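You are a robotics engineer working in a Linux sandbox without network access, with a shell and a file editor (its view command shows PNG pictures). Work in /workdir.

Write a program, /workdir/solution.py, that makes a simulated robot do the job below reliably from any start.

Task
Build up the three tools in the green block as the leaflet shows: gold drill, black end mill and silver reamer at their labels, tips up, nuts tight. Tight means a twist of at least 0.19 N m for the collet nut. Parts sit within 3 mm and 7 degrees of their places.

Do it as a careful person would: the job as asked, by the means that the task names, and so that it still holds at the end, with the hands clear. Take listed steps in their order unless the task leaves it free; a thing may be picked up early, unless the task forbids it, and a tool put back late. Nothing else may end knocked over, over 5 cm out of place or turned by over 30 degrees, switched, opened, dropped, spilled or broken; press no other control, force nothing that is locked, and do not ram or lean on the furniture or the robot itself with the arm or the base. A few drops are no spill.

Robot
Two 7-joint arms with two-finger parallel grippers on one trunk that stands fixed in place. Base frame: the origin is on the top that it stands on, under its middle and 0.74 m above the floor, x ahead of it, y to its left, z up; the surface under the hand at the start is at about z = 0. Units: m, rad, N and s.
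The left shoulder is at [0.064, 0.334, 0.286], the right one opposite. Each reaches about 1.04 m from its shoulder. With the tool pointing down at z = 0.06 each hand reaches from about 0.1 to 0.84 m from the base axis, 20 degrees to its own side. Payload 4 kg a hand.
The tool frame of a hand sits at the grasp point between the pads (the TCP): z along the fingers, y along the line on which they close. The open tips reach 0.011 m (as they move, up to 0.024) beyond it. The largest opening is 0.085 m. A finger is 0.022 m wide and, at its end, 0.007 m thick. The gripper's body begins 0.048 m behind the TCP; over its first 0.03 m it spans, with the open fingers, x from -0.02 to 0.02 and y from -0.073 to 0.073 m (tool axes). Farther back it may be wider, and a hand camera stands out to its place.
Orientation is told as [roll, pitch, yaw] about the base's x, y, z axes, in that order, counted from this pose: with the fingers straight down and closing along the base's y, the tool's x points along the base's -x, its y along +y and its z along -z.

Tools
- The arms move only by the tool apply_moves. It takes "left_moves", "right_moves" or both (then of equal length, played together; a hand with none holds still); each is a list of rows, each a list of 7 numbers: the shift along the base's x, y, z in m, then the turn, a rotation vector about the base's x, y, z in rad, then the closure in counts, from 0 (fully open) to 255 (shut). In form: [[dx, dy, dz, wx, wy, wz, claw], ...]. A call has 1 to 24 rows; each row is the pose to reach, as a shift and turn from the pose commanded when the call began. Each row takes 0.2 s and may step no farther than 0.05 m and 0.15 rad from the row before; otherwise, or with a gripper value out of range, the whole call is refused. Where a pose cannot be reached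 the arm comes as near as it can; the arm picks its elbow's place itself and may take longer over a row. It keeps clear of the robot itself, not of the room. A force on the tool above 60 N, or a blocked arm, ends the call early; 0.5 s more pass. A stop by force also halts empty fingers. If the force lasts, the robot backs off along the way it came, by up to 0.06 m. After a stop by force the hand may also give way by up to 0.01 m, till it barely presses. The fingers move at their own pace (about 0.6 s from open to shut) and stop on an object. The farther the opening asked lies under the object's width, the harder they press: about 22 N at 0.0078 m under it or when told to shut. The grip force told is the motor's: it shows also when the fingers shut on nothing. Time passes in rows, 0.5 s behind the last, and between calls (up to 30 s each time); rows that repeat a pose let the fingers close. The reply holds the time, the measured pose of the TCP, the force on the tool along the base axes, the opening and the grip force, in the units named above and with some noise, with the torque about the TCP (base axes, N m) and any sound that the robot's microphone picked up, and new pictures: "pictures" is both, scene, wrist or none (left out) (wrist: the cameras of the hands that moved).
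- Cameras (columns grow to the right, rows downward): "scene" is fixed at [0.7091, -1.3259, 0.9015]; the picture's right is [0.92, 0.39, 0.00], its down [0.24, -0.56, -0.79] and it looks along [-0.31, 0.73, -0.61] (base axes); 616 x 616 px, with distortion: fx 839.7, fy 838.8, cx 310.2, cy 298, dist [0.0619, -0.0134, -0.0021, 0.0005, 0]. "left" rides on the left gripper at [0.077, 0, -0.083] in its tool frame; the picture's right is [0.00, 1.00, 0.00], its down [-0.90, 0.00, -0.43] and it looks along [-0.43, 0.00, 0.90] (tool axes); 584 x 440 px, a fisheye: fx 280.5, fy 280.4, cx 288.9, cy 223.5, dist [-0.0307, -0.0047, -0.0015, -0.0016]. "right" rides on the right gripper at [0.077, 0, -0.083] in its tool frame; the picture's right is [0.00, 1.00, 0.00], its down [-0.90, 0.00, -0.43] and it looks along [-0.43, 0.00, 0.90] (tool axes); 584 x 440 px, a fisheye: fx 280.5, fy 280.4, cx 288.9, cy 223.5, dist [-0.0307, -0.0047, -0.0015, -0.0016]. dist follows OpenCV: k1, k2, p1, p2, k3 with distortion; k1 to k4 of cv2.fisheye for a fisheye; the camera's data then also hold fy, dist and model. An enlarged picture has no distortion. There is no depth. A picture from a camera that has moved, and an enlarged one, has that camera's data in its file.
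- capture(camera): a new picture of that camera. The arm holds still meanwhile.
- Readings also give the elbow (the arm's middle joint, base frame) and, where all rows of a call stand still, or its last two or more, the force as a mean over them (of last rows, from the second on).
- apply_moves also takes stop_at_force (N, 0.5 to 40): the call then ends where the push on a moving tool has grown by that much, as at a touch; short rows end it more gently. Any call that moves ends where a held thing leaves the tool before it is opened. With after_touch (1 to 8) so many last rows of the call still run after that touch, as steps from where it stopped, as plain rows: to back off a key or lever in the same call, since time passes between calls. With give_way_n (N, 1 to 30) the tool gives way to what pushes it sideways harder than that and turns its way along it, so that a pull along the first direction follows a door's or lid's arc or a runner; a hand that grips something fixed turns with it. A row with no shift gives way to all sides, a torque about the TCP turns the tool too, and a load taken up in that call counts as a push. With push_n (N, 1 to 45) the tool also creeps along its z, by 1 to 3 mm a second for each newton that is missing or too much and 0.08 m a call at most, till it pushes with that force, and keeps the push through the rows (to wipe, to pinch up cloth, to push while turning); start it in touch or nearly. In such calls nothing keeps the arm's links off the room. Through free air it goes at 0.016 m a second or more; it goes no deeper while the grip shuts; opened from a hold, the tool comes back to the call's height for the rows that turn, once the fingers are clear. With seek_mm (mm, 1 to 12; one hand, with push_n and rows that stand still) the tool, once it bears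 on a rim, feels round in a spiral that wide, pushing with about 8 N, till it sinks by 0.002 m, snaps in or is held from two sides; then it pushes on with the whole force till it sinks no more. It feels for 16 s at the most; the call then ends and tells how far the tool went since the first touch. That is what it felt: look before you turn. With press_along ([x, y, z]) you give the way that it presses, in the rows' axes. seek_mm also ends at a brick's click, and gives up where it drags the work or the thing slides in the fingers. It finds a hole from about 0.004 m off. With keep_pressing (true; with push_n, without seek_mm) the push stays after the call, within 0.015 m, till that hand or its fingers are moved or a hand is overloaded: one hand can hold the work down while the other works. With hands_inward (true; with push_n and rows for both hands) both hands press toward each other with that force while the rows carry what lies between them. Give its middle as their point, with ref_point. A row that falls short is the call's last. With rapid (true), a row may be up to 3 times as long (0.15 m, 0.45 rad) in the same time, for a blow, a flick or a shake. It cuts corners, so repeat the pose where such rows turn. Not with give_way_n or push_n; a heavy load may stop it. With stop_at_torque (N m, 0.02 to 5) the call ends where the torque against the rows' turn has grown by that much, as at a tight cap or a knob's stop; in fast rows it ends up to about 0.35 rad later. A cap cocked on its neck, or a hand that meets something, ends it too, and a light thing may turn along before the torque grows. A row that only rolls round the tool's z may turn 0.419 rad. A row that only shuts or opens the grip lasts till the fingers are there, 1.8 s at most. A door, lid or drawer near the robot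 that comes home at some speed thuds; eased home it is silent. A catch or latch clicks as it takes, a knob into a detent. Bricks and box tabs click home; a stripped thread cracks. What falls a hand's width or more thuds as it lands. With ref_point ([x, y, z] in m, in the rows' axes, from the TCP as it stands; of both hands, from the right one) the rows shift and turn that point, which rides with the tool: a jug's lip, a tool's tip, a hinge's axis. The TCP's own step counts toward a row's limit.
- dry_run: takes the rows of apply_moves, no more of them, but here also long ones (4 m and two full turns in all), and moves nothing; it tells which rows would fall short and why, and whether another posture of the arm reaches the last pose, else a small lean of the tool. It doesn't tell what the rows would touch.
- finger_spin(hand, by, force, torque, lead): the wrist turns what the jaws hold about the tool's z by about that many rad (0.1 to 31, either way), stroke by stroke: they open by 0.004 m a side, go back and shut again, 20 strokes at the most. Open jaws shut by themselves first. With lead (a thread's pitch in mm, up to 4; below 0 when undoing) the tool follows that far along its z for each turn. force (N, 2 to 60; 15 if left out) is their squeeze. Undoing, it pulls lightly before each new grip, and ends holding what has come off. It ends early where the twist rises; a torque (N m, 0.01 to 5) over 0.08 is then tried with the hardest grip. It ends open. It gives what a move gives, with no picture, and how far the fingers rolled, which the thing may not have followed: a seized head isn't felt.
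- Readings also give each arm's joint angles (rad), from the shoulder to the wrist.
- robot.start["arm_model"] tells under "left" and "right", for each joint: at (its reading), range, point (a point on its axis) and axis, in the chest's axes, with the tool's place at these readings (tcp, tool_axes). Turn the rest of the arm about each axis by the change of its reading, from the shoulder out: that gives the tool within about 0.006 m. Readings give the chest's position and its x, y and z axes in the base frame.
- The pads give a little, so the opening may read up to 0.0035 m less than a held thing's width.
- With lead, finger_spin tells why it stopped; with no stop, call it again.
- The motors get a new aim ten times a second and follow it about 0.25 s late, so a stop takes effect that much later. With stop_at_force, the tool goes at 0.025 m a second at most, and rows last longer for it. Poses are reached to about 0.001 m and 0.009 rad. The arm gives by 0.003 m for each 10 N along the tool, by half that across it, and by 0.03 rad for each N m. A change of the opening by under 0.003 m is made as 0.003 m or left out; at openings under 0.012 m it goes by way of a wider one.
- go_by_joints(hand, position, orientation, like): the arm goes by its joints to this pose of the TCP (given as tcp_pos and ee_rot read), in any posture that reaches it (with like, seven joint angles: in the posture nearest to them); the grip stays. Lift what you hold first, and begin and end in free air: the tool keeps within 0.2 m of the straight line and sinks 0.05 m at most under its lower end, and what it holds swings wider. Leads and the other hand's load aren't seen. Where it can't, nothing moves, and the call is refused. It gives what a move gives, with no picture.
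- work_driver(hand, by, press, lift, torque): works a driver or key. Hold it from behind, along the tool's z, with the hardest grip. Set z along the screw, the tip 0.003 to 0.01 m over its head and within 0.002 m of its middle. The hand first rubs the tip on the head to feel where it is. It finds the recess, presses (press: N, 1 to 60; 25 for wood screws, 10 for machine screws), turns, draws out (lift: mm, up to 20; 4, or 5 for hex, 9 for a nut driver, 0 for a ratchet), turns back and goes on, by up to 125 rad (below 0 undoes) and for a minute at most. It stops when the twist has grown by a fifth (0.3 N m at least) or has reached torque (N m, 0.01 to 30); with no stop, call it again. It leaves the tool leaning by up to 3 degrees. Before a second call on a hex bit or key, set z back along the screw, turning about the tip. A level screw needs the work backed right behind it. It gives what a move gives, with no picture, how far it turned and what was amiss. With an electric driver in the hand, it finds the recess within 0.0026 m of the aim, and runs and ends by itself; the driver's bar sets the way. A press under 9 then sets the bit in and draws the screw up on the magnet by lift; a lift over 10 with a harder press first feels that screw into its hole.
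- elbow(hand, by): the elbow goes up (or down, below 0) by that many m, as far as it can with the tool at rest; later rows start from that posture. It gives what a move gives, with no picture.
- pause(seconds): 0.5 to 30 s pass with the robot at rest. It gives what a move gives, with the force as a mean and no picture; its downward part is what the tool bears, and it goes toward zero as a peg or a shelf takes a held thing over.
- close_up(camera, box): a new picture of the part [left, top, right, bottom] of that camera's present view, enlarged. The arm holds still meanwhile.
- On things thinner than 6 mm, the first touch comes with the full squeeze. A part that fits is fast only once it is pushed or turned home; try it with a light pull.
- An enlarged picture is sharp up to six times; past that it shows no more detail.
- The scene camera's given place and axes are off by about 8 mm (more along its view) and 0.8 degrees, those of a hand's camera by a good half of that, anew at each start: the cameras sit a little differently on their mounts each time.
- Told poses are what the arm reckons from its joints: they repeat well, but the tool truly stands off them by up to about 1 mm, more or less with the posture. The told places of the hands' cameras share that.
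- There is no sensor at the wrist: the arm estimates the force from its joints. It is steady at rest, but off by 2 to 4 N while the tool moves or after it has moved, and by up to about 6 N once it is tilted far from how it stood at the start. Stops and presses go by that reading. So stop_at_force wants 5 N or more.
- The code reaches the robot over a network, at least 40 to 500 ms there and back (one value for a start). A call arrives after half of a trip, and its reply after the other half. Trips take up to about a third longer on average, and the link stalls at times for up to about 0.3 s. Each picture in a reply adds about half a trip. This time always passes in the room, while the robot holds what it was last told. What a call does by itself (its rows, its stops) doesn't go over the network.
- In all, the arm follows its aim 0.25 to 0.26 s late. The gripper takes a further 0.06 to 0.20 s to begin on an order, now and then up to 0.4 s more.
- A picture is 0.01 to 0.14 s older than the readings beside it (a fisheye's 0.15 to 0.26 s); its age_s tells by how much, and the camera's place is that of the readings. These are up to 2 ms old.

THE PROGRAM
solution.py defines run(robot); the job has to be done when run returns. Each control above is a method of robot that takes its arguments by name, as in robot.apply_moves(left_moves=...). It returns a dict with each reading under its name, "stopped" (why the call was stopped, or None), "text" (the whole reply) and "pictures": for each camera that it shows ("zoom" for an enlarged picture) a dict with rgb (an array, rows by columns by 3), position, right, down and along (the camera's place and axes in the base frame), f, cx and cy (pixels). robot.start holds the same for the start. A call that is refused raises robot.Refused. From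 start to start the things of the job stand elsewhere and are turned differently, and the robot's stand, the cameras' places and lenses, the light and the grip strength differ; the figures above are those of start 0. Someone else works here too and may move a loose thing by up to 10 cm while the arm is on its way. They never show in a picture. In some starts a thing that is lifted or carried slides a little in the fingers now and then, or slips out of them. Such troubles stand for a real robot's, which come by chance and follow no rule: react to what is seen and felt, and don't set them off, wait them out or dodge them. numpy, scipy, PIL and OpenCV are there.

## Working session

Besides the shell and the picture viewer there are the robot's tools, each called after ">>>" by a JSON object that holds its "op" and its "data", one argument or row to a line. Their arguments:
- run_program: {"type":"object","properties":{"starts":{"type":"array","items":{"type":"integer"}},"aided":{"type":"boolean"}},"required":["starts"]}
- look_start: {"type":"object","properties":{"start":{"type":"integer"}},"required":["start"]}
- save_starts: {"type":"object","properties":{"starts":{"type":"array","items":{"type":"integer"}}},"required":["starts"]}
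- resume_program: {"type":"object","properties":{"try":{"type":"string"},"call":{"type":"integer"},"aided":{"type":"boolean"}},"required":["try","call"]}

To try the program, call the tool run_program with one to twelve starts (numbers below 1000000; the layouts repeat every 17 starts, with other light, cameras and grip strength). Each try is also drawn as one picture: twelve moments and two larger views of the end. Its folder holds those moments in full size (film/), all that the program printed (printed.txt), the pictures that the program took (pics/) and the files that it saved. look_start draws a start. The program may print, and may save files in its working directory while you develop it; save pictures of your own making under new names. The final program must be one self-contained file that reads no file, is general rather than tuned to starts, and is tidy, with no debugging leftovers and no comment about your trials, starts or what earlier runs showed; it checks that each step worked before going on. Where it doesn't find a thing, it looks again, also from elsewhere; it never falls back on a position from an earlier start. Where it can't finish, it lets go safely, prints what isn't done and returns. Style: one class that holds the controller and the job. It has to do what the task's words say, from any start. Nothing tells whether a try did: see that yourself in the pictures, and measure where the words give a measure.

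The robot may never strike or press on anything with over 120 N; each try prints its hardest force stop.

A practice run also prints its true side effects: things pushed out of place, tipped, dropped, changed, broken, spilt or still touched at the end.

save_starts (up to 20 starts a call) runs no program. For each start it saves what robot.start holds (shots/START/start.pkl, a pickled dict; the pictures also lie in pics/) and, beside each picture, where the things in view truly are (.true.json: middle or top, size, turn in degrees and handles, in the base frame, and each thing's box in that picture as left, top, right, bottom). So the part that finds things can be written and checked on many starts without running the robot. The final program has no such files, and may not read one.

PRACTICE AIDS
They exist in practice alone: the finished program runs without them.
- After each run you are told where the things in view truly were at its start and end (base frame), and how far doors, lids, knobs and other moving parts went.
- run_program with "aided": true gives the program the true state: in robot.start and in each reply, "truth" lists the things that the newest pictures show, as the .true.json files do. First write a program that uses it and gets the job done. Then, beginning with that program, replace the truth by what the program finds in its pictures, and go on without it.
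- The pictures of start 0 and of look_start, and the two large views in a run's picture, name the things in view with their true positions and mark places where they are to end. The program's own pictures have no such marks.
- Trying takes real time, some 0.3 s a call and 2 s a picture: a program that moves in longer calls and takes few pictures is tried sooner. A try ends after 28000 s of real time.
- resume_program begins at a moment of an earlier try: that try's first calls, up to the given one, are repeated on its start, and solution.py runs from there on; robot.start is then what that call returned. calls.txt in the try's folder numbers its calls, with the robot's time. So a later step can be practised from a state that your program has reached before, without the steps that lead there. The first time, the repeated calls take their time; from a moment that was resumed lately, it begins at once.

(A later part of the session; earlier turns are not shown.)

```bash
cd /workdir; ls; ls runs dev; cat dev/lib.py; cat dev/meas.py; cat show.sh; cat mont.py
```

```text
dev
mont.py
pics
runs
shots
show.sh
solution.py
start0
dev:
__pycache__
lib.py
m1.py
m2.py
m3.py
m4.py
meas.py
x0.npy

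runs:
002_start0
004_start0
005_start0
006_start0
007_start0
008_start0
009_start0
010_start0
011_start0
import numpy as np, pickle, cv2, time
from scipy.spatial.transform import Rotation as Ro
R0=np.diag([-1.,1,-1])
CAMP=np.array([0.077,0,-0.083]); CAMR=np.array([[0,1,0],[-0.9026,0,-0.4305],[-0.4305,0,0.9026]])
def rot(yaw,tilt=0,roll=0):
    return Ro.from_euler('ZYX',[yaw,tilt,roll],degrees=True).as_matrix()@R0
class Dev:
    def __init__(s,robot,claw=None):
        s.r=robot; s.st=dict(robot.start); s.claw=claw or dict(left=0,right=0); s.pics=[]; s.last=robot.start
        if 'right_tcp_pos' not in s.st: s.call('pause',seconds=0.5)
    def call(s,n,**k):
        r=getattr(s.r,n)(**k); s.st.update(r); s.last=r; return r
    def pose(s,h):
        return np.array(s.st[h+'_tcp_pos']),Ro.from_euler('xyz',s.st[h+'_ee_rot']).as_matrix()@R0
    def brief(s,h,tag=''):
        r=s.last; o='left' if h=='right' else 'right'
        print(tag,'|'.join(l.replace(h+'_','') for l in r['text'].split('\n') if not l.startswith((o,'chest')) and 'elbow' not in l))
    def go(s,h,p=None,R=None,claw=None,step=0.04,rv=None,hold=0,d=None,**k):
        p0,R0_=s.pose(h)
        d=(np.zeros(3) if p is None else np.array(p)-p0) if d is None else np.array(d,float)
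        if rv is None: rv=np.zeros(3) if R is None else Ro.from_matrix(R@R0_.T).as_rotvec()
        rv=np.array(rv,float)
        if claw is not None: s.claw[h]=claw
        n=int(max(1,np.ceil(np.linalg.norm(d)/step),np.ceil(np.linalg.norm(rv)/0.14)))
        done=0
        while done<n:
            m=min(24-hold,n-done)
            rows=[[*map(float,d*i/n),*map(float,rv*i/n),s.claw[h]] for i in range(1,m+1)]
            rows+=rows[-1:]*hold
            r=s.call('apply_moves',**{h+'_moves':rows},**k); done+=m
            if r['stopped'] or 'short' in r['text']: s.brief(h,'!!'); break
        return r
    def dry(s,h,poses):
        p0,R=s.pose(h)
        rows=[[*map(float,np.array(p)-p0),*map(float,Ro.from_matrix(Q@R.T).as_rotvec()),s.claw[h]] for p,Q in poses]
        return s.r.dry_run(**{h+'_moves':rows})['text']
    def campose(s,h):
        p,R=s.pose(h); return p+R@CAMP, CAMR@R.T
    def snap(s,h,tag):
        r=s.r.capture(camera=h); P=r['pictures'][h]; P.update(tag=tag,hand=h,pose=s.pose(h) if h!='scene' else None,q=s.st.get(h+'_joint angles'),width=s.st.get(h+'_gripper_width'),truth=r.get('truth')); s.pics.append(P); return P
    def zoom(s,h,X,rad,tag):
        if h=='scene':
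            P=s.r.start['pictures']['scene'] if 'scene' in s.r.start.get('pictures',{}) else s.snap('scene','s')
            x=np.array([P['right'],P['down'],P['along']])@(np.array(X)-P['position'])
            u=x[:2]/x[2]*P['f']+[P['cx'],P['cy']]; k=rad/x[2]*P['f']; W=H=616
        else:
            c,M=s.campose(h); x=M@(np.array(X)-c); th=np.arctan2(np.hypot(*x[:2]),x[2])
            u=x[:2]/max(1e-9,np.hypot(*x[:2]))*th*(1-0.0307*th**2-0.0047*th**4)*280.5+[288.9,223.5]; k=rad/np.linalg.norm(x)*280; W,H=584,440
        box=[int(max(0,u[0]-k)),int(max(0,u[1]-k)),int(min(W,u[0]+k)),int(min(H,u[1]+k))]
        r=s.r.close_up(camera=h,box=box); P=r['pictures']['zoom']; P.update(tag=tag,hand=h,box=box,truth=r.get('truth'))
        if h!='scene': P.update(pose=s.pose(h),q=s.st[h+'_joint angles'],width=s.st[h+'_gripper_width'])
        s.pics.append(P); return P
    def aim(s,h,X,dist,yaw,tilt,roll=0,**k):
        R=rot(yaw,tilt,roll); c=np.array(X)-R@CAMR[2]*dist
        return s.go(h,c-R@CAMP,R,hold=1,**k)
    def save(s,n='pics.pkl'): pickle.dump(s.pics,open(n,'wb'))
def truth(d,name,near):
    T=[t for t in d.last['truth'] if t['name']==name]
    if T:
        t=min(T,key=lambda t:np.linalg.norm(np.array(t['centre'][:2])-near[:2])); print('   TRUE',t['name'],t['centre'],t['yaw'],t['tilt'],t['foot_top_z'])
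def W(w): return int(round((0.0853-w)/0.000336))
import numpy as np, pickle, cv2
from scipy.spatial.transform import Rotation as Ro
from scipy.optimize import least_squares
from scipy.ndimage import map_coordinates
def cam(P,D=None):
    M=np.array([P['right'],P['down'],P['along']]); U,_,V=np.linalg.svd(M); M=U@V; c=np.array(P['position'])
    if D is not None:
        c=c+M.T@D[:3]; M=Ro.from_rotvec(D[3:6]).as_matrix()@M
    return c,M
def proj(P,X,D=None):
    c,M=cam(P,D); x=(np.asarray(X)-c)@M.T
    f=P['f']*(1+D[6] if D is not None and len(D)>6 else 1)
    return x[...,:2]/x[...,2:]*f+[P['cx'],P['cy']]
def back(P,u,z,D=None):
    c,M=cam(P,D); u=np.asarray(u,float); r=np.concatenate([(u-[P['cx'],P['cy']])/P['f'],np.ones(u.shape[:-1]+(1,))],-1)@M
    return c+r*((z-c[2])/r[...,2:])
def warp(P,o,ex,ey,w,h,res,D=None):
    i,j=np.meshgrid(np.arange(w),np.arange(h)); X=np.array(o)+((i-w/2)*res)[...,None]*np.array(ex)+((j-h/2)*res)[...,None]*np.array(ey)
    u=proj(P,X,D).astype(np.float32); return cv2.remap(P['rgb'],u[...,0],u[...,1],cv2.INTER_CUBIC)
def green(rgb):
    a=rgb.astype(np.float32); return (a[...,1]-np.maximum(a[...,0],a[...,2]))/(a[...,1]+10)
def search(img,u,n,L,sign=0):
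    t=np.arange(-L,L+.01,.5); tg=np.stack([-n[:,1],n[:,0]],1)
    s=0
    for k in(-1,0,1):
        q=u[:,None]+t[None,:,None]*n[:,None]+k*tg[:,None]
        s=s+cv2.remap(img,q[...,0].astype(np.float32),q[...,1].astype(np.float32),cv2.INTER_LINEAR,borderMode=cv2.BORDER_REPLICATE)
    g=s[:,2:]-s[:,:-2]; g=np.linalg.norm(g,axis=-1) if g.ndim==3 else (np.abs(g) if sign==0 else g*sign)
    k=np.clip(g.argmax(1),1,g.shape[1]-2); r=np.arange(len(k)); a,b,c=g[r,k-1],g[r,k],g[r,k+1]
    return t[1:-1][k]+.5*np.clip(.5*(a-c)/np.minimum(a-2*b+c,-1e-9),-1,1),b/3
def grid(im,res,step=0.01,org=(0,0)):
    im=im.copy(); h,w=im.shape[:2]
    for k in np.arange(-40,41):
        for v,axis in((w/2+(k*step-org[0])/res,0),(h/2-(k*step-org[1])/res,1)):
            v=int(round(v))
            if axis==0 and 0<=v<w: im[::6,v]=(255,0,0) if k%5 else (255,255,0)
            if axis==1 and 0<=v<h: im[v,::6]=(255,0,0) if k%5 else (255,255,0)
    return im
#!/bin/bash
d=$(ls -dt /workdir/runs/* | head -1); echo $d; cut -c1-900 $d/printed.txt | sed -e 's/|joint angles: \[[^]]*\]//; s/|right joints allow[^|]*//; s/gripper_//g; s/|ee_rot[^|]*//'
import sys
from PIL import Image
def mont(files,out,cols=3,size=None):
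    ims=[Image.open(f).convert('RGB') if isinstance(f,str) else Image.fromarray(f) for f in files]
    if size: ims=[i.resize((size,int(i.height*size/i.width)),Image.LANCZOS) for i in ims]
    w=max(i.width for i in ims);h=max(i.height for i in ims)
    rows=(len(ims)+cols-1)//cols
    m=Image.new('RGB',(w*cols,h*rows))
    for k,i in enumerate(ims): m.paste(i,(k%cols*w,k//cols*h))
    m.save(out)
if __name__=='__main__':
    mont(sys.argv[4:],sys.argv[1],int(sys.argv[2]),int(sys.argv[3]) or None)
```

```bash
cd /workdir; cat dev/m1.py; cat solution.py; python3 -c "
import pickle
s=pickle.load(open('shots/0/start.pkl','rb'))
print(s.keys())
print(s['arm_model'])
print(s['text'][:3000])
for k,v in s['pictures'].items():
    print(k,{a:(b if a!='rgb' else b.shape) for a,b in v.items()})
"; ls shots/0 shots/0/pics; cat shots/0/pics/*scene*.true.json | head -c 2500
```

```text
from meas import *
import sys; sys.path.insert(0,'/workdir')
from mont import mont
np.set_printoptions(precision=4,suppress=True,linewidth=150)
Ps=pickle.load(open('/workdir/runs/005_start0/pics.pkl','rb'))
B=[p for p in Ps if p['tag'] in('block','sock')]
G=[cv2.GaussianBlur(np.clip(green(P['rgb']),0,.25),(0,0),.8) for P in B]
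a=np.radians(np.r_[np.arange(40,141,5),np.arange(220,321,5)])
def model(x):
    bx,by,yaw,H,pitch,r=x[:6]; R=Ro.from_rotvec([0,0,yaw]).as_matrix()
    X=np.concatenate([np.c_[k*pitch+r*np.cos(a),r*np.sin(a),H+0*a] for k in(-1,0,1)]); N=np.tile(np.c_[np.cos(a),np.sin(a),0*a],(3,1))
    return X@R.T+[bx,by,0],N@R.T
x=np.r_[0.3005,-0.271,-np.pi/4,0.066,0.094,0.017,np.zeros(7)]
for L in(0.008,0.006,0.004,0.002,0.001,0.001):
    obs=[]
    for P,g in zip(B,G):
        X,N=model(x); u=proj(P,X,x[6:]); T=proj(P,X+1e-4*np.cross([0,0,1],N),x[6:])-u; n=np.c_[T[:,1],-T[:,0]]; n/=np.linalg.norm(n,axis=1,keepdims=True)
        n*=np.sign(((proj(P,X+1e-4*N,x[6:])-u)*n).sum(1))[:,None]
        o,s=search(g,u,n,int(L*P['f']/.27)+1,1); ok=(s>0.04)&(u.min(1)>5)&(u.max(1)<578)
        obs.append((P,ok,u+o[:,None]*n,n))
    def res(x): 
        X,_=model(x); return np.concatenate([(((proj(P,X,x[6:])-q)*n).sum(1)*.27/P['f']*1000)[ok] for P,ok,q,n in obs]+[[x[12]*1e4]])
    r=least_squares(res,x,loss='cauchy',f_scale=L*200,x_scale=0.001); x=r.x; print(x,np.median(abs(r.fun)))
X,_=model(x)
for P,ok,q,n in obs:
    e=(((proj(P,X,x[6:])-q)*n).sum(1)*.27/P['f']*1000)[ok]; s=np.linalg.lstsq(n[ok],e,rcond=None)[0]; print(P['tag'],ok.sum(),s.round(2),np.median(abs(e-n[ok]@s)).round(3))
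np.save('x0.npy',x)
R=Ro.from_rotvec([0,0,x[2]]).as_matrix(); o=np.array([x[0],x[1],0])
def grid(im,res,step=0.01):
    im=im.copy(); h,w=im.shape[:2]
    for k in np.arange(-30,31):
        for v,axis in((w/2+k*step/res,0),(h/2+k*step/res,1)):
            v=int(round(v))
            if axis==0 and 0<=v<w: im[::6,v]=(255,0,0) if k%5 else (255,255,0)
            if axis==1 and 0<=v<h: im[v,::6]=(255,0,0) if k%5 else (255,255,0)
    return im
ims=[grid(warp(B[6],o+[0,0,x[3]],R[:,0],-R[:,1],1600,440,0.0002,x[6:]),0.0002),grid(warp(B[6],o+[0,0,.008],R[:,0],-R[:,1],1600,600,0.0002,x[6:]),.0002)]
ims.append(grid(warp(B[18],o-R[:,1]*.035+[0,0,0.04],R[:,0],[0,0,-1],1600,400,0.0002,x[6:]),.0002))
cv2.imwrite('/tmp/a.png',np.vstack(ims)[...,::-1])
import sys; sys.path.insert(0,'/workdir/dev')
from lib import *
def run(robot):
    d=Dev(robot,dict(left=0,right=255)); h='right'
    S=np.array([0.2971,-0.2686]); t0=time.time()
    def say(tag):
        T=[t for t in d.last.get('truth',[]) if t['name']=='collet nut' and t['centre'][2]>0.08]; s=d.st
        print(f"{tag} real {time.time()-t0:.0f} sim {s['time']} p {s[h+'_tcp_pos']} yaw {np.degrees(s[h+'_ee_rot'][2]):.1f} F {s[h+'_ft_force']} T {s[h+'_torque']} w {s[h+'_gripper_width']} q {s[h+'_joint angles']} nut {[(t['centre'][2],t['yaw'],t['tilt']) for t in T]} {d.last['stopped']}")
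    def turn(a,dz=0,step=0.4,**k):
        n=int(np.ceil(abs(a)/step)); 
        d.call('apply_moves',right_moves=[[0,0,dz*i/n,0,0,a*i/n,d.claw[h]] for i in range(1,n+1)],**k)
    try:
        say('start'); d.go(h,claw=W(0.056),hold=0); say('open')
        turn(2.6); say('back')
        for k in range(7):
            d.go(h,claw=255); say('shut')
            try: turn(-4.2,stop_at_torque=0.3,push_n=4)
            except robot.Refused as e: print(e); turn(-4.2,stop_at_torque=0.3,push_n=4,step=0.18)
            say('turn')
            if d.last['stopped']: break
            d.go(h,claw=W(0.056)); turn(4.2); say('back')
    finally: d.save()
dict_keys(['stopped', 'text', 'time', 'left_tcp_pos', 'left_ee_rot', 'left_ft_force', 'left_torque', 'left_gripper_width', 'left_gripper_force', 'left_joint angles', 'left_elbow', 'right_tcp_pos', 'right_ee_rot', 'right_ft_force', 'right_torque', 'right_gripper_width', 'right_gripper_force', 'right_joint angles', 'right_elbow', 'chest position', 'chest axes', 'pictures', 'arm_model'])
{'left': {'at': [0.75136, 0.59708, -0.00244, 0.81297, -0.00087, 1.73189, 2.38796], 'range': [[-3.05433, 3.05433], [-2.19911, 2.19911], [-3.05433, 3.05433], [0.03491, 2.53073], [-3.05433, 3.05433], [-2.04204, 2.04204], [-3.05433, 3.05433]], 'point': [[0.06, 0.33, -0.1283], [0.0637, 0.3339, 0.0], [0.1544, 0.2578, 0.174], [0.2365, 0.1725, 0.348], [0.3822, 0.0271, 0.3814], [0.4584, -0.0446, 0.3984], [0.458, -0.0449, 0.2309]], 'axis': [[0.0, 0.0, -1.0], [0.6827, 0.7307, 0.0], [0.4108, -0.3838, 0.827], [0.6842, 0.7293, -0.0014], [0.7201, -0.6752, 0.1601], [0.6843, 0.7292, -0.0022], [-0.0017, -0.0015, -1.0]], 'slides': [False, False, False, False, False, False, False], 'tcp': [0.4577, -0.0451, 0.0889], 'tool_axes': [[-1.0, -0.0001, 0.0017], [-0.0001, 1.0, -0.0015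], [-0.0017, -0.0015, -1.0]]}, 'right': {'at': [0.26843, 0.24086, 0.89884, 1.61617, -0.19129, 1.37602, -2.48779], 'range': [[-3.05433, 3.05433], [-2.19911, 2.19911], [-3.05433, 3.05433], [0.03491, 2.53073], [-3.05433, 3.05433], [-2.04204, 2.04204], [-3.05433, 3.05433]], 'point': [[0.06, -0.33, -0.1283], [0.0614, -0.3352, 0.0], [0.1115, -0.328, 0.2043], [0.1635, -0.3096, 0.4075], [0.3295, -0.4288, 0.3662], [0.4122, -0.4919, 0.3458], [0.4124, -0.4918, 0.1783]], 'axis': [[0.0, 0.0, 1.0], [-0.2653, 0.9642, 0.0], [-0.23, -0.0633, -0.9711], [0.5677, 0.8018, -0.1867], [-0.7792, 0.5965, 0.1924], [0.6079, 0.7941, -0.0001], [-0.0009, 0.0007, 1.0]], 'slides': [False, False, False, False, False, False, False], 'tcp': [0.4126, -0.492, 0.0363], 'tool_axes': [[-1.0, -0.0005, -0.0009], [-0.0005, 1.0, -0.0007], [0.0009, -0.0007, -1.0]]}}
time: 0.0
left_tcp_pos: [0.4577, -0.0449, 0.3747]
left_ee_rot: [-0.002, 0.002, 0.0]
left_ft_force: [0.0, 0.0, 0.0]
left_torque: [0.0, 0.0, 0.0]
left_gripper_width: 0.0853
left_gripper_force: 0.1
left_joint angles: [0.752, 0.597, -0.002, 0.813, 0.0, 1.731, 2.388]
left_elbow: [0.2371, 0.1718, 0.6342]
right_tcp_pos: [0.4128, -0.4921, 0.3221]
right_ee_rot: [0.0, 0.0, 0.0]
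right_ft_force: [0.0, 0.0, 0.0]
right_torque: [0.0, 0.0, 0.0]
right_gripper_width: 0.0853
right_gripper_force: 0.0
right_joint angles: [0.269, 0.241, 0.899, 1.616, -0.192, 1.375, -2.487]
right_elbow: [0.1639, -0.3101, 0.693]
chest position: [-0.0, -0.0001, 0.2858]
chest axes: [[1.0, 0.0, 0.0], [0.0, 1.0, 0.0], [0.0, 0.0, 1.0]]
scene {'position': array([ 0.7091, -1.3259,  0.9015]), 'right': array([0.9216, 0.3882, 0.    ]), 'down': array([ 0.238 , -0.5649, -0.7901]), 'along': array([-0.3067,  0.7281, -0.613 ]), 'f': 839.7, 'cx': 310.2, 'cy': 298.0, 'fy': 838.8, 'dist': array([ 0.0619, -0.0134, -0.0021,  0.0005,  0.    ]), 'model': 'radial', 'age_s': 0.1, 'rgb': (616, 616, 3)}
right {'position': array([ 0.3356, -0.4924,  0.4056]), 'right': array([-4.e-04,  1.e+00,  9.e-04]), 'down': array([0.9023, 0.    , 0.4311]), 'along': array([ 4.311e-01,  9.000e-04, -9.023e-01]), 'f': 280.5, 'cx': 288.9, 'cy': 223.5, 'fy': 280.4, 'dist': array([-0.0307, -0.0047, -0.0015, -0.0016]), 'model': 'fisheye', 'age_s': 0.184, 'rgb': (440, 584, 3)}
left {'position': array([ 0.3811, -0.045 ,  0.4575]), 'right': array([-2.e-04,  1.e+00,  3.e-04]), 'down': array([0.9034, 0.    , 0.4287]), 'along': array([ 4.287e-01,  3.000e-04, -9.034e-01]), 'f': 280.5, 'cx': 288.9, 'cy': 223.5, 'fy': 280.4, 'dist': array([-0.0307, -0.0047, -0.0015, -0.0016]), 'model': 'fisheye', 'age_s': 0.234, 'rgb': (440, 584, 3)}
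shots/0:
pics
start.pkl

shots/0/pics:
000_left.json
000_left.png
000_left.true.json
000_right.json
000_right.png
000_right.true.json
000_scene.json
000_scene.png
000_scene.true.json
{"time_s": 0.0, "things": [{"name": "collet chuck", "centre": [0.187, 0.009, 0.049], "size": [0.043, 0.046, 0.098], "yaw": -23.0, "tilt": 0, "foot_top_z": [0.0, 0.098], "box": [318, 162, 337, 193]}, {"name": "collet", "centre": [0.22, -0.332, 0.018], "size": [0.025, 0.025, 0.035], "yaw": 100.0, "tilt": 0, "foot_top_z": [0.0, 0.035], "box": [265, 292, 281, 315]}, {"name": "twist drill", "centre": [0.469, -0.522, 0.044], "size": [0.01, 0.01, 0.076], "yaw": -34.0, "tilt": 0, "foot_top_z": [0.006, 0.082], "box": [371, 387, 381, 420]}, {"name": "collet chuck", "centre": [0.318, -0.168, 0.049], "size": [0.043, 0.046, 0.098], "yaw": -52.0, "tilt": 0, "foot_top_z": [0.0, 0.098], "box": [349, 222, 376, 275]}, {"name": "collet", "centre": [0.626, -0.586, 0.018], "size": [0.025, 0.025, 0.035], "yaw": 29.0, "tilt": 0, "foot_top_z": [0.0, 0.035], "box": [463, 475, 483, 502]}, {"name": "end mill", "centre": [0.508, -0.462, 0.041], "size": [0.01, 0.01, 0.07], "yaw": -34.0, "tilt": 0, "foot_top_z": [0.006, 0.076], "box": [411, 370, 420, 401]}, {"name": "collet chuck", "centre": [0.108, -0.218, 0.049], "size": [0.043, 0.046, 0.098], "yaw": -8.0, "tilt": 0, "foot_top_z": [0.0, 0.098], "box": [230, 211, 256, 263]}, {"name": "collet", "centre": [0.337, -0.529, 0.018], "size": [0.025, 0.025, 0.035], "yaw": -154.0, "tilt": 0, "foot_top_z": [0.0, 0.035], "box": [280, 386, 298, 409]}, {"name": "reamer", "centre": [0.429, -0.582, 0.046], "size": [0.01, 0.01, 0.08], "yaw": -34.0, "tilt": 0, "foot_top_z": [0.006, 0.086], "box": [330, 406, 338, 442]}, {"name": "collet nut", "centre": [0.477, -0.614, 0.035], "size": [0.042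, 0.042, 0.022], "yaw": -34.0, "tilt": 0, "foot_top_z": [0.024, 0.046], "box": [343, 444, 375, 478]}, {"name": "collet nut", "centre": [0.517, -0.554, 0.035], "size": [0.042, 0.042, 0.022], "yaw": -34.0, "tilt": 0, "foot_top_z": [0.024, 0.046], "box": [386, 422, 417, 455]}, {"name": "collet nut", "centre": [0.557, -0.494, 0.035], "size": [0.042, 0.042, 0.022], "yaw": -34.0, "tilt": 0, "foot_top_z": [0.024, 0.046], "box": [425, 402, 457, 433]}, {"name": "leaflet", "centre": [0.547, -0.086, 0.133], "size": [0.42, 0.193, 0.265], "yaw": -35.0, "tilt": 0, "foot_top_z": [0.0, 0.265], "box": [384, 86, 632, 362]}, {"name": "collet stand", "centre": [0.469, -0.522, 0.012], "size": [0.176, 0.204, 0.024], "yaw": -34.0, "tilt": 0, "foot_top_z": [0.0, 0.024], "box": [284, 358, 469, 500]}]}
```

View /workdir/start0/pics/000_scene.png

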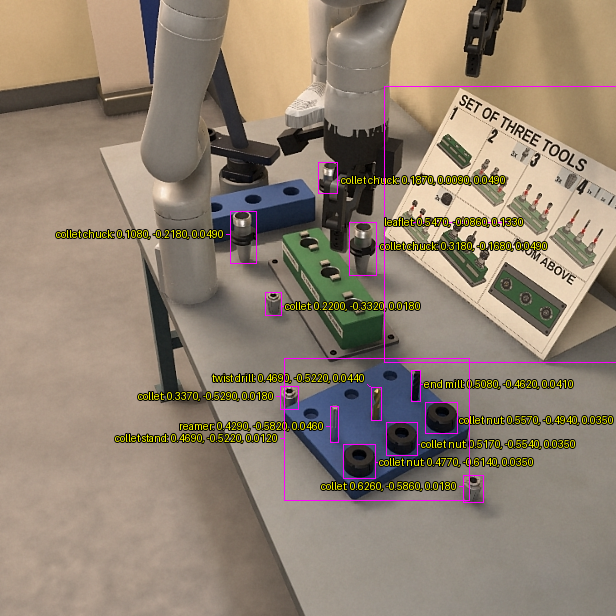

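```bash
cd /workdir; python3 mont.py /tmp/a.png 6 340 $(for i in $(seq 0 16); do echo shots/$i/pics/000_scene.png; done); python3 - <<'E'
import json,glob,numpy as np,pickle
for s in range(17):
    T={}
    for k in (s,s+17):
      for f in glob.glob(f'shots/{k}/pics/*.true.json'):
        for t in json.load(open(f))['things']:
            T[(t['name'],round(t['centre'][0],2),round(t['centre'][1],2))]=t
    st=pickle.load(open(f'shots/{s}/start.pkl','rb'))
    print(s,'L',np.round(st['left_tcp_pos'],2),'R',np.round(st['right_tcp_pos'],2))
    for n in('collet chuck','collet','collet stand','leaflet'):
        print('   ',n,[(t['centre'][0],t['centre'][1],int(t['yaw']))+((t['tilt'],) if t['tilt'] else ()) for t in T.values() if t['name']==n])
E
nproc; free -g
```

```text
0 L [ 0.46 -0.04  0.37] R [ 0.41 -0.49  0.32]
    collet chuck [(0.187, 0.009, -23), (0.318, -0.168, -52), (0.108, -0.218, -8)]
    collet [(0.22, -0.332, 100), (0.626, -0.586, 29), (0.337, -0.529, -154)]
    collet stand [(0.469, -0.522, -34)]
    leaflet [(0.547, -0.086, -35)]
1 L [ 0.45 -0.09  0.3 ] R [ 0.46 -0.54  0.33]
    collet chuck [(0.379, -0.169, -19), (0.238, -0.038, -105), (0.15, -0.195, 25)]
    collet [(0.25, -0.426, 170), (0.221, -0.342, 58), (0.293, -0.154, 32)]
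    collet stand [(0.434, -0.547, -74)]
    leaflet [(0.531, -0.078, -48)]
2 L [ 0.54 -0.09  0.28] R [ 0.43 -0.63  0.27]
    collet chuck [(0.125, -0.266, 144), (0.236, -0.396, -126), (0.251, -0.12, -44)]
    collet [(0.378, -0.224, -83), (0.498, -0.707, -64), (0.367, -0.579, 126)]
    collet stand [(0.588, -0.529, -25)]
    leaflet [(0.569, -0.112, -38)]
3 L [0.45 0.58 0.31] R [0.37 0.07 0.34]
    collet chuck [(0.235, 0.366, -27), (0.449, 0.241, -77), (0.247, 0.516, -34)]
    collet [(0.196, 0.427, 80), (0.406, 0.184, 175), (0.181, 0.33, -148)]
    collet stand [(0.094, 0.12, -133)]
    leaflet [(0.494, 0.007, -140)]
4 L [ 0.45 -0.09  0.31] R [ 0.49 -0.6   0.28]
    collet chuck [(0.146, -0.354, -45, 90), (0.187, -0.111, -152), (0.366, -0.252, 147)]
    collet [(0.545, -0.407, -83), (0.174, -0.376, 162), (0.223, -0.446, -11)]
    collet stand [(0.414, -0.587, -49)]
    leaflet [(0.399, -0.008, -37)]
5 L [ 0.46 -0.06  0.37] R [ 0.45 -0.6   0.28]
    collet chuck [(0.195, -0.097, 126), (0.252, -0.426, -8), (0.374, -0.178, -47)]
    collet [(0.41, -0.232, 123), (0.32, -0.157, 175, 82), (0.335, -0.384, -20)]
    collet stand [(0.534, -0.463, -62)]
    leaflet [(0.439, 0.003, -47)]
6 L [ 0.46 -0.    0.37] R [ 0.42 -0.62  0.33]
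    collet chuck [(0.156, -0.362, 4), (0.236, -0.067, 59), (0.112, 0.04, 134)]
    collet [(0.233, -0.346, 28), (0.429, -0.359, 69), (0.418, -0.657, 155)]
    collet stand [(0.567, -0.471, -32)]
    leaflet [(0.451, -0.065, -49)]
7 L [0.43 0.54 0.31] R [0.38 0.02 0.32]
    collet chuck [(0.588, 0.358, -116), (0.216, 0.348, 157), (0.252, 0.427, 12)]
    collet [(-0.103, 0.163, 155), (0.173, 0.042, -145), (0.183, -0.015, -28)]
    collet stand [(0.097, 0.129, -139)]
    leaflet [(0.457, 0.035, -136)]
8 L [ 0.46 -0.06  0.37] R [ 0.46 -0.58  0.32]
    collet chuck [(0.204, -0.335, 47), (0.406, -0.228, 160), (0.258, -0.118, -40)]
    collet [(0.619, -0.446, 71), (0.324, -0.161, 112), (0.591, -0.573, 30)]
    collet stand [(0.417, -0.54, -39)]
    leaflet [(0.53, -0.069, -45)]
9 L [ 0.46 -0.02  0.37] R [ 0.41 -0.51  0.29]
    collet chuck [(0.159, -0.327, -35), (0.242, -0.063, 85, 73), (0.404, -0.21, -23, 73)]
    collet [(0.661, -0.517, -113), (0.36, -0.562, 131), (0.24, -0.327, -88)]
    collet stand [(0.502, -0.412, -44)]
    leaflet [(0.461, 0.01, -50)]
10 L [ 0.46 -0.    0.37] R [ 0.41 -0.43  0.34]
    collet chuck [(0.154, -0.308, 34), (0.111, -0.181, -5, 73), (0.326, -0.123, -19)]
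    collet [(0.274, -0.355, -62), (0.402, -0.204, -26), (0.442, -0.677, 174)]
    collet stand [(0.494, -0.468, -72)]
    leaflet [(0.566, -0.093, -53)]
11 L [ 0.46 -0.06  0.37] R [ 0.41 -0.58  0.33]
    collet chuck [(0.401, -0.244, -117), (0.282, -0.108, -75), (0.184, -0.364, -69)]
    collet [(0.377, -0.475, -115), (0.521, -0.344, -88), (0.266, -0.344, 11)]
    collet stand [(0.586, -0.495, -51)]
    leaflet [(0.538, -0.05, -45)]
12 L [ 0.46 -0.05  0.37] R [ 0.34 -0.53  0.36]
    collet chuck [(0.165, -0.366, 63), (0.145, -0.275, 44), (0.319, -0.189, -165)]
    collet [(0.419, -0.216, -133), (0.21, -0.433, -91), (0.283, -0.535, 150)]
    collet stand [(0.491, -0.502, -12)]
    leaflet [(0.441, -0.025, -47)]
13 L [ 0.37 -0.07  0.35] R [ 0.44 -0.5   0.31]
    collet chuck [(0.282, -0.467, -10), (0.367, -0.216, -106), (0.095, -0.24, 164)]
    collet [(0.504, -0.357, -108), (0.619, -0.553, -34), (0.526, -0.313, -141)]
    collet stand [(0.471, -0.515, -41)]
    leaflet [(0.577, -0.112, -54)]
14 L [ 0.46 -0.06  0.37] R [ 0.43 -0.48  0.32]
    collet chuck [(0.178, -0.153, -79), (0.246, -0.06, -137), (0.386, -0.183, 71)]
    collet [(0.423, -0.256, 111), (0.239, -0.479, -128), (0.287, -0.424, -88)]
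    collet stand [(0.429, -0.469, -44)]
    leaflet [(0.468, -0.029, -44)]
15 L [ 0.46 -0.05  0.37] R [ 0.42 -0.56  0.31]
    collet chuck [(0.292, -0.4, -12), (0.315, -0.11, 168), (0.206, -0.351, 44)]
    collet [(0.488, -0.474, 37), (0.491, -0.4, 28), (0.245, -0.499, 90)]
    collet stand [(0.532, -0.574, -46)]
    leaflet [(0.578, -0.123, -40)]
16 L [0.44 0.51 0.33] R [0.37 0.05 0.32]
    collet chuck [(0.192, 0.436, -140), (0.271, 0.573, -11), (0.411, 0.5, 76)]
    collet [(0.207, 0.528, 164), (0.342, 0.283, 113), (0.316, 0.232, 91, 82)]
    collet stand [(0.137, 0.133, -141)]
    leaflet [(0.483, 0.088, -140)]
2
               total        used        free      shared  buff/cache   available
Mem:               3           0           3           0           0           3
Swap:              0           0           0
```

View /tmp/a.png

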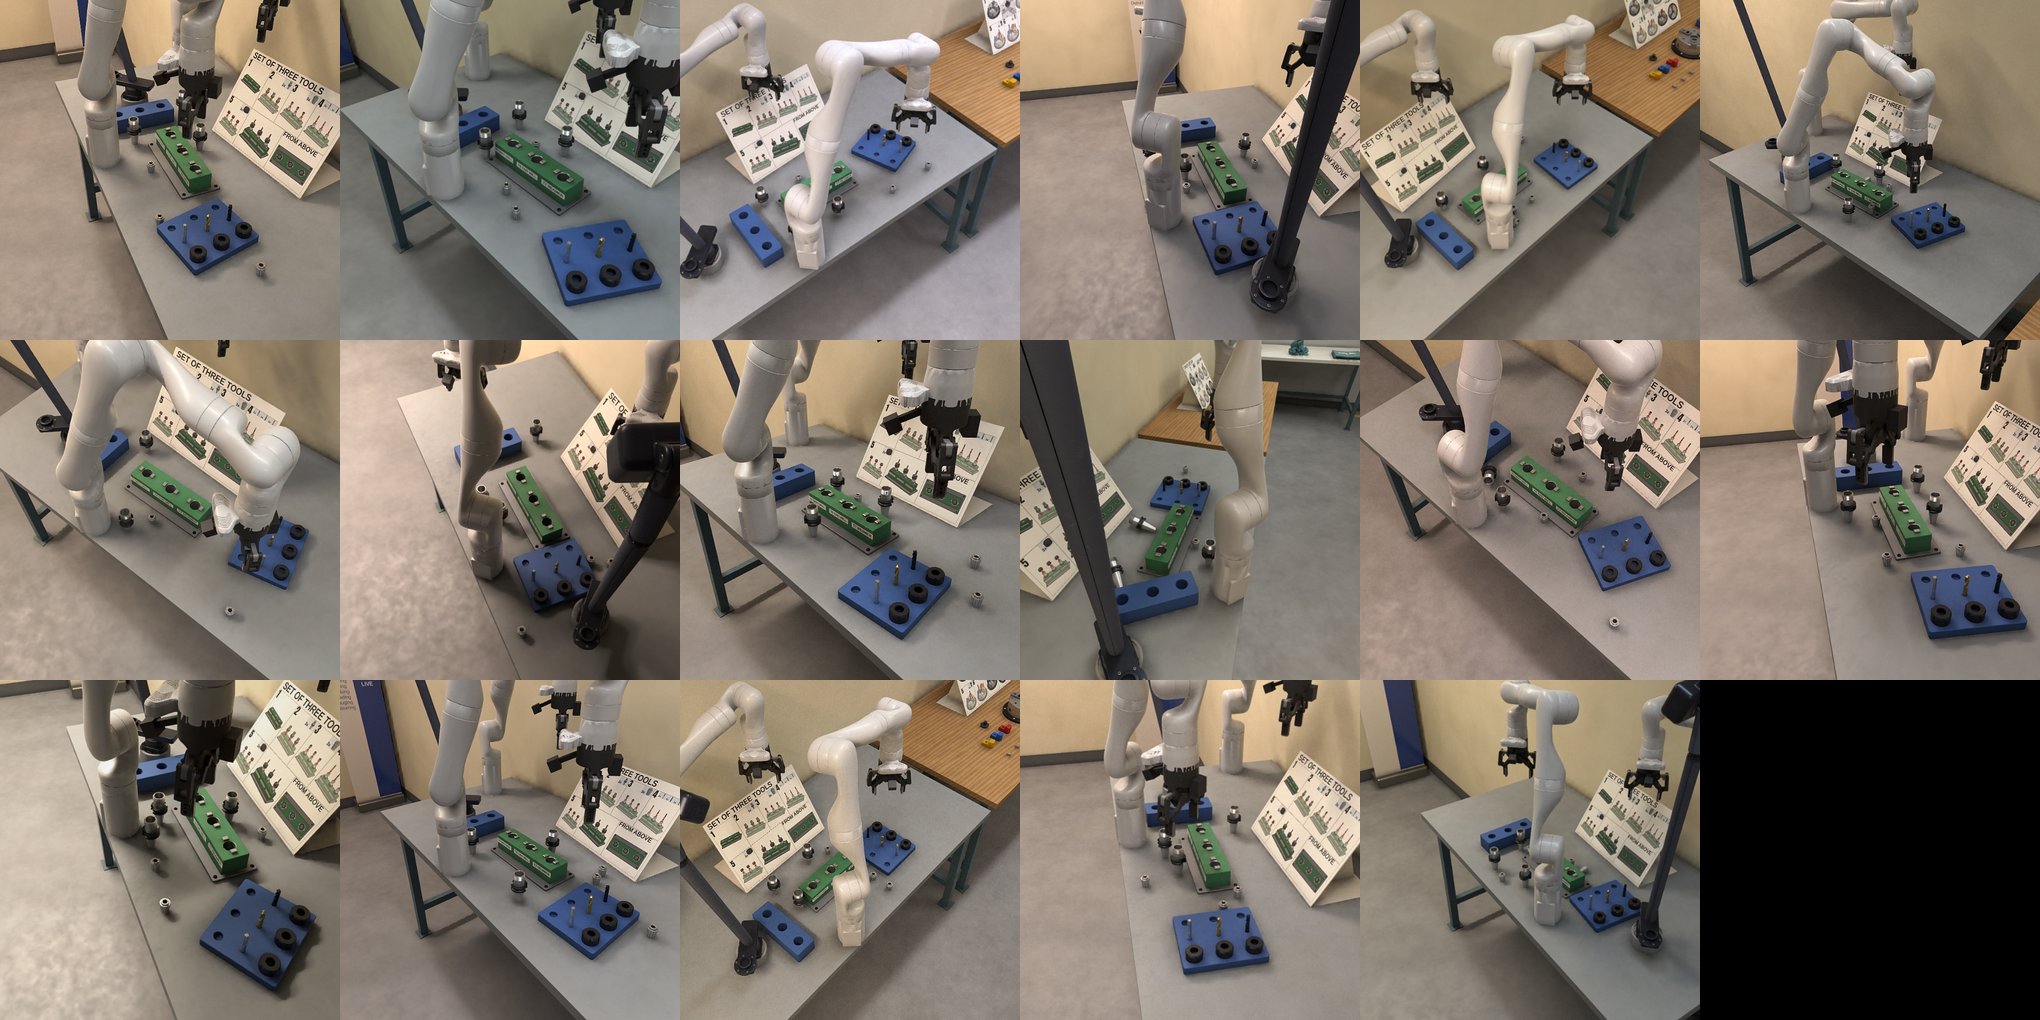

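```bash
cd /workdir; tail -8 runs/011_start0/calls.txt | cut -c1-200; cut -c1-330 runs/011_start0/printed.txt | sed -e 's/ q \[[^]]*\]//'; echo; cut -c1-700 runs/010_start0/printed.txt | tail -12
```

```text
77 154.6 s apply_moves
78 158.7 s apply_moves
79 160.2 s apply_moves
80 168.3 s apply_moves
81 169.7 s apply_moves
82 173.7 s apply_moves
83 175.5 s apply_moves
84 177.3 s apply_moves
start real 0 sim 80.0 p [0.2971, -0.2689, 0.1362] yaw 134.9 F [-0.3, 0.5, -4.2] T [-0.1, -0.04, 0.13] w 0.0421 nut [(0.119, -45.0, 0)] None
open real 4 sim 81.2 p [0.2972, -0.2688, 0.1363] yaw 134.9 F [-0.5, 0.8, -0.8] T [-0.1, -0.05, 0.13] w 0.0564 nut [(0.119, -45.0, 0)] None
back real 7 sim 84.0 p [0.2978, -0.2688, 0.137] yaw -75.9 F [0.7, -2.2, -0.1] T [0.39, 0.06, 0.2] w 0.0564 nut [(0.119, -45.0, 0)] None
shut real 13 sim 85.9 p [0.2973, -0.2691, 0.137] yaw -76.0 F [1.4, -0.6, -0.5] T [0.18, 0.18, 0.21] w 0.0421 nut [(0.119, -45.0, 0)] None
turn real 39 sim 92.9 p [0.2976, -0.2687, 0.1357] yaw 43.0 F [-1.1, 0.1, 2.4] T [0.13, 0.02, 0.21] w 0.0421 nut [(0.118, 74.0, 0)] None
back real 48 sim 98.1 p [0.2976, -0.2686, 0.1338] yaw -76.0 F [-0.3, -3.2, 0.0] T [0.45, -0.19, 0.06] w 0.0564 nut [(0.118, 74.0, 0)] None
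shut real 52 sim 99.7 p [0.2971, -0.2687, 0.1351] yaw -76.1 F [-0.5, -4.9, -0.7] T [0.66, -0.17, 0.13] w 0.0421 nut [(0.118, 74.0, 0)] None
turn real 75 sim 106.7 p [0.2974, -0.2688, 0.1335] yaw 43.1 F [-0.3, -3.6, 3.4] T [0.39, 0.0, 0.24] w 0.0421 nut [(0.117, -166.0, 0)] None
back real 86 sim 111.9 p [0.2973, -0.2692, 0.1321] yaw -76.2 F [-1.6, -2.8, 0.7] T [0.49, -0.14, 0.27] w 0.0564 nut [(0.117, -166.0, 0)] None
shut real 91 sim 113.5 p [0.2971, -0.269, 0.1326] yaw -76.4 F [-1.7, -2.1, 0.9] T [0.4, -0.16, 0.24] w 0.0421 nut [(0.117, -166.0, 0)] None
turn real 121 sim 120.5 p [0.2975, -0.2685, 0.1313] yaw 43.1 F [0.6, -1.7, 6.1] T [0.26, 0.04, 0.23] w 0.0421 nut [(0.116, -47.0, 0)] None
back real 128 sim 125.7 p [0.2974, -0.2683, 0.1308] yaw -75.8 F [2.1, -2.7, 0.6] T [0.36, 0.27, 0.15] w 0.0564 nut [(0.116, -47.0, 0)] None
shut real 131 sim 127.4 p [0.297, -0.2685, 0.131] yaw -76.1 F [1.6, -2.1, 1.7] T [0.45, 0.26, 0.2] w 0.0421 nut [(0.116, -47.0, 0)] None
turn real 154 sim 134.4 p [0.297, -0.2688, 0.1299] yaw 43.0 F [-0.9, -2.1, 5.1] T [0.25, 0.07, 0.28] w 0.0421 nut [(0.115, 72.0, 0)] None
back real 162 sim 140.0 p [0.2973, -0.2683, 0.1294] yaw -75.9 F [-0.4, 0.8, -0.5] T [-0.04, -0.13, 0.14] w 0.0564 nut [(0.115, 72.0, 0)] None
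shut real 166 sim 141.8 p [0.2972, -0.2685, 0.1295] yaw -76.1 F [-0.4, 1.4, -0.1] T [-0.15, -0.1, 0.08] w 0.0421 nut [(0.115, 72.0, 0)] None
turn real 215 sim 153.3 p [0.2971, -0.269, 0.1282] yaw 43.4 F [0.3, -1.1, 6.2] T [0.18, 0.07, 0.21] w 0.0421 nut [(0.114, -168.0, 0)] None
back real 222 sim 158.7 p [0.2981, -0.2689, 0.1274] yaw -76.0 F [1.4, -0.6, 0.1] T [-0.02, 0.14, 0.18] w 0.0564 nut [(0.114, -168.0, 0)] None
shut real 225 sim 160.2 p [0.2974, -0.2689, 0.1272] yaw -76.2 F [1.5, -0.8, 0.6] T [0.05, 0.16, 0.19] w 0.0421 nut [(0.114, -168.0, 0)] None
turn real 257 sim 168.3 p [0.2971, -0.2687, 0.1253] yaw 43.4 F [-1.3, -0.3, 5.8] T [0.38, -0.22, 0.29] w 0.0421 nut [(0.113, -37.0, 0)] None
back real 266 sim 173.7 p [0.2981, -0.2687, 0.1248] yaw -76.2 F [2.3, -1.3, 1.5] T [0.24, 0.28, 0.09] w 0.0564 nut [(0.113, -37.0, 0)] None
shut real 270 sim 175.5 p [0.2974, -0.2691, 0.1247] yaw -76.2 F [-0.3, -2.4, 2.3] T [0.28, 0.28, 0.17] w 0.0421 nut [(0.113, -37.0, 0)] None
turn real 278 sim 177.3 p [0.2972, -0.2681, 0.1237] yaw -102.3 F [0.3, -1.5, -0.2] T [0.54, -0.05, 0.15] w 0.0421 nut [(0.113, -41.0, 0)] stopped in row 2 (right hand): the torque grew by the amount asked; the commanded pose is now the measured one

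Traceback (most recent call last):
  File "solution.py", line 13, in run
    say('start'); d.go(h,claw=W(0.056),hold=0); say('open')
    ~~~^^^^^^^^^
  File "solution.py", line 7, in say
    T=[t for t in d.last.get('truth',[]) if t['name']=='collet nut' and t['centre'][2]>0.08]; s=d.st
                  ^^^^^^
AttributeError: 'Dev' object has no attribute 'last'
```

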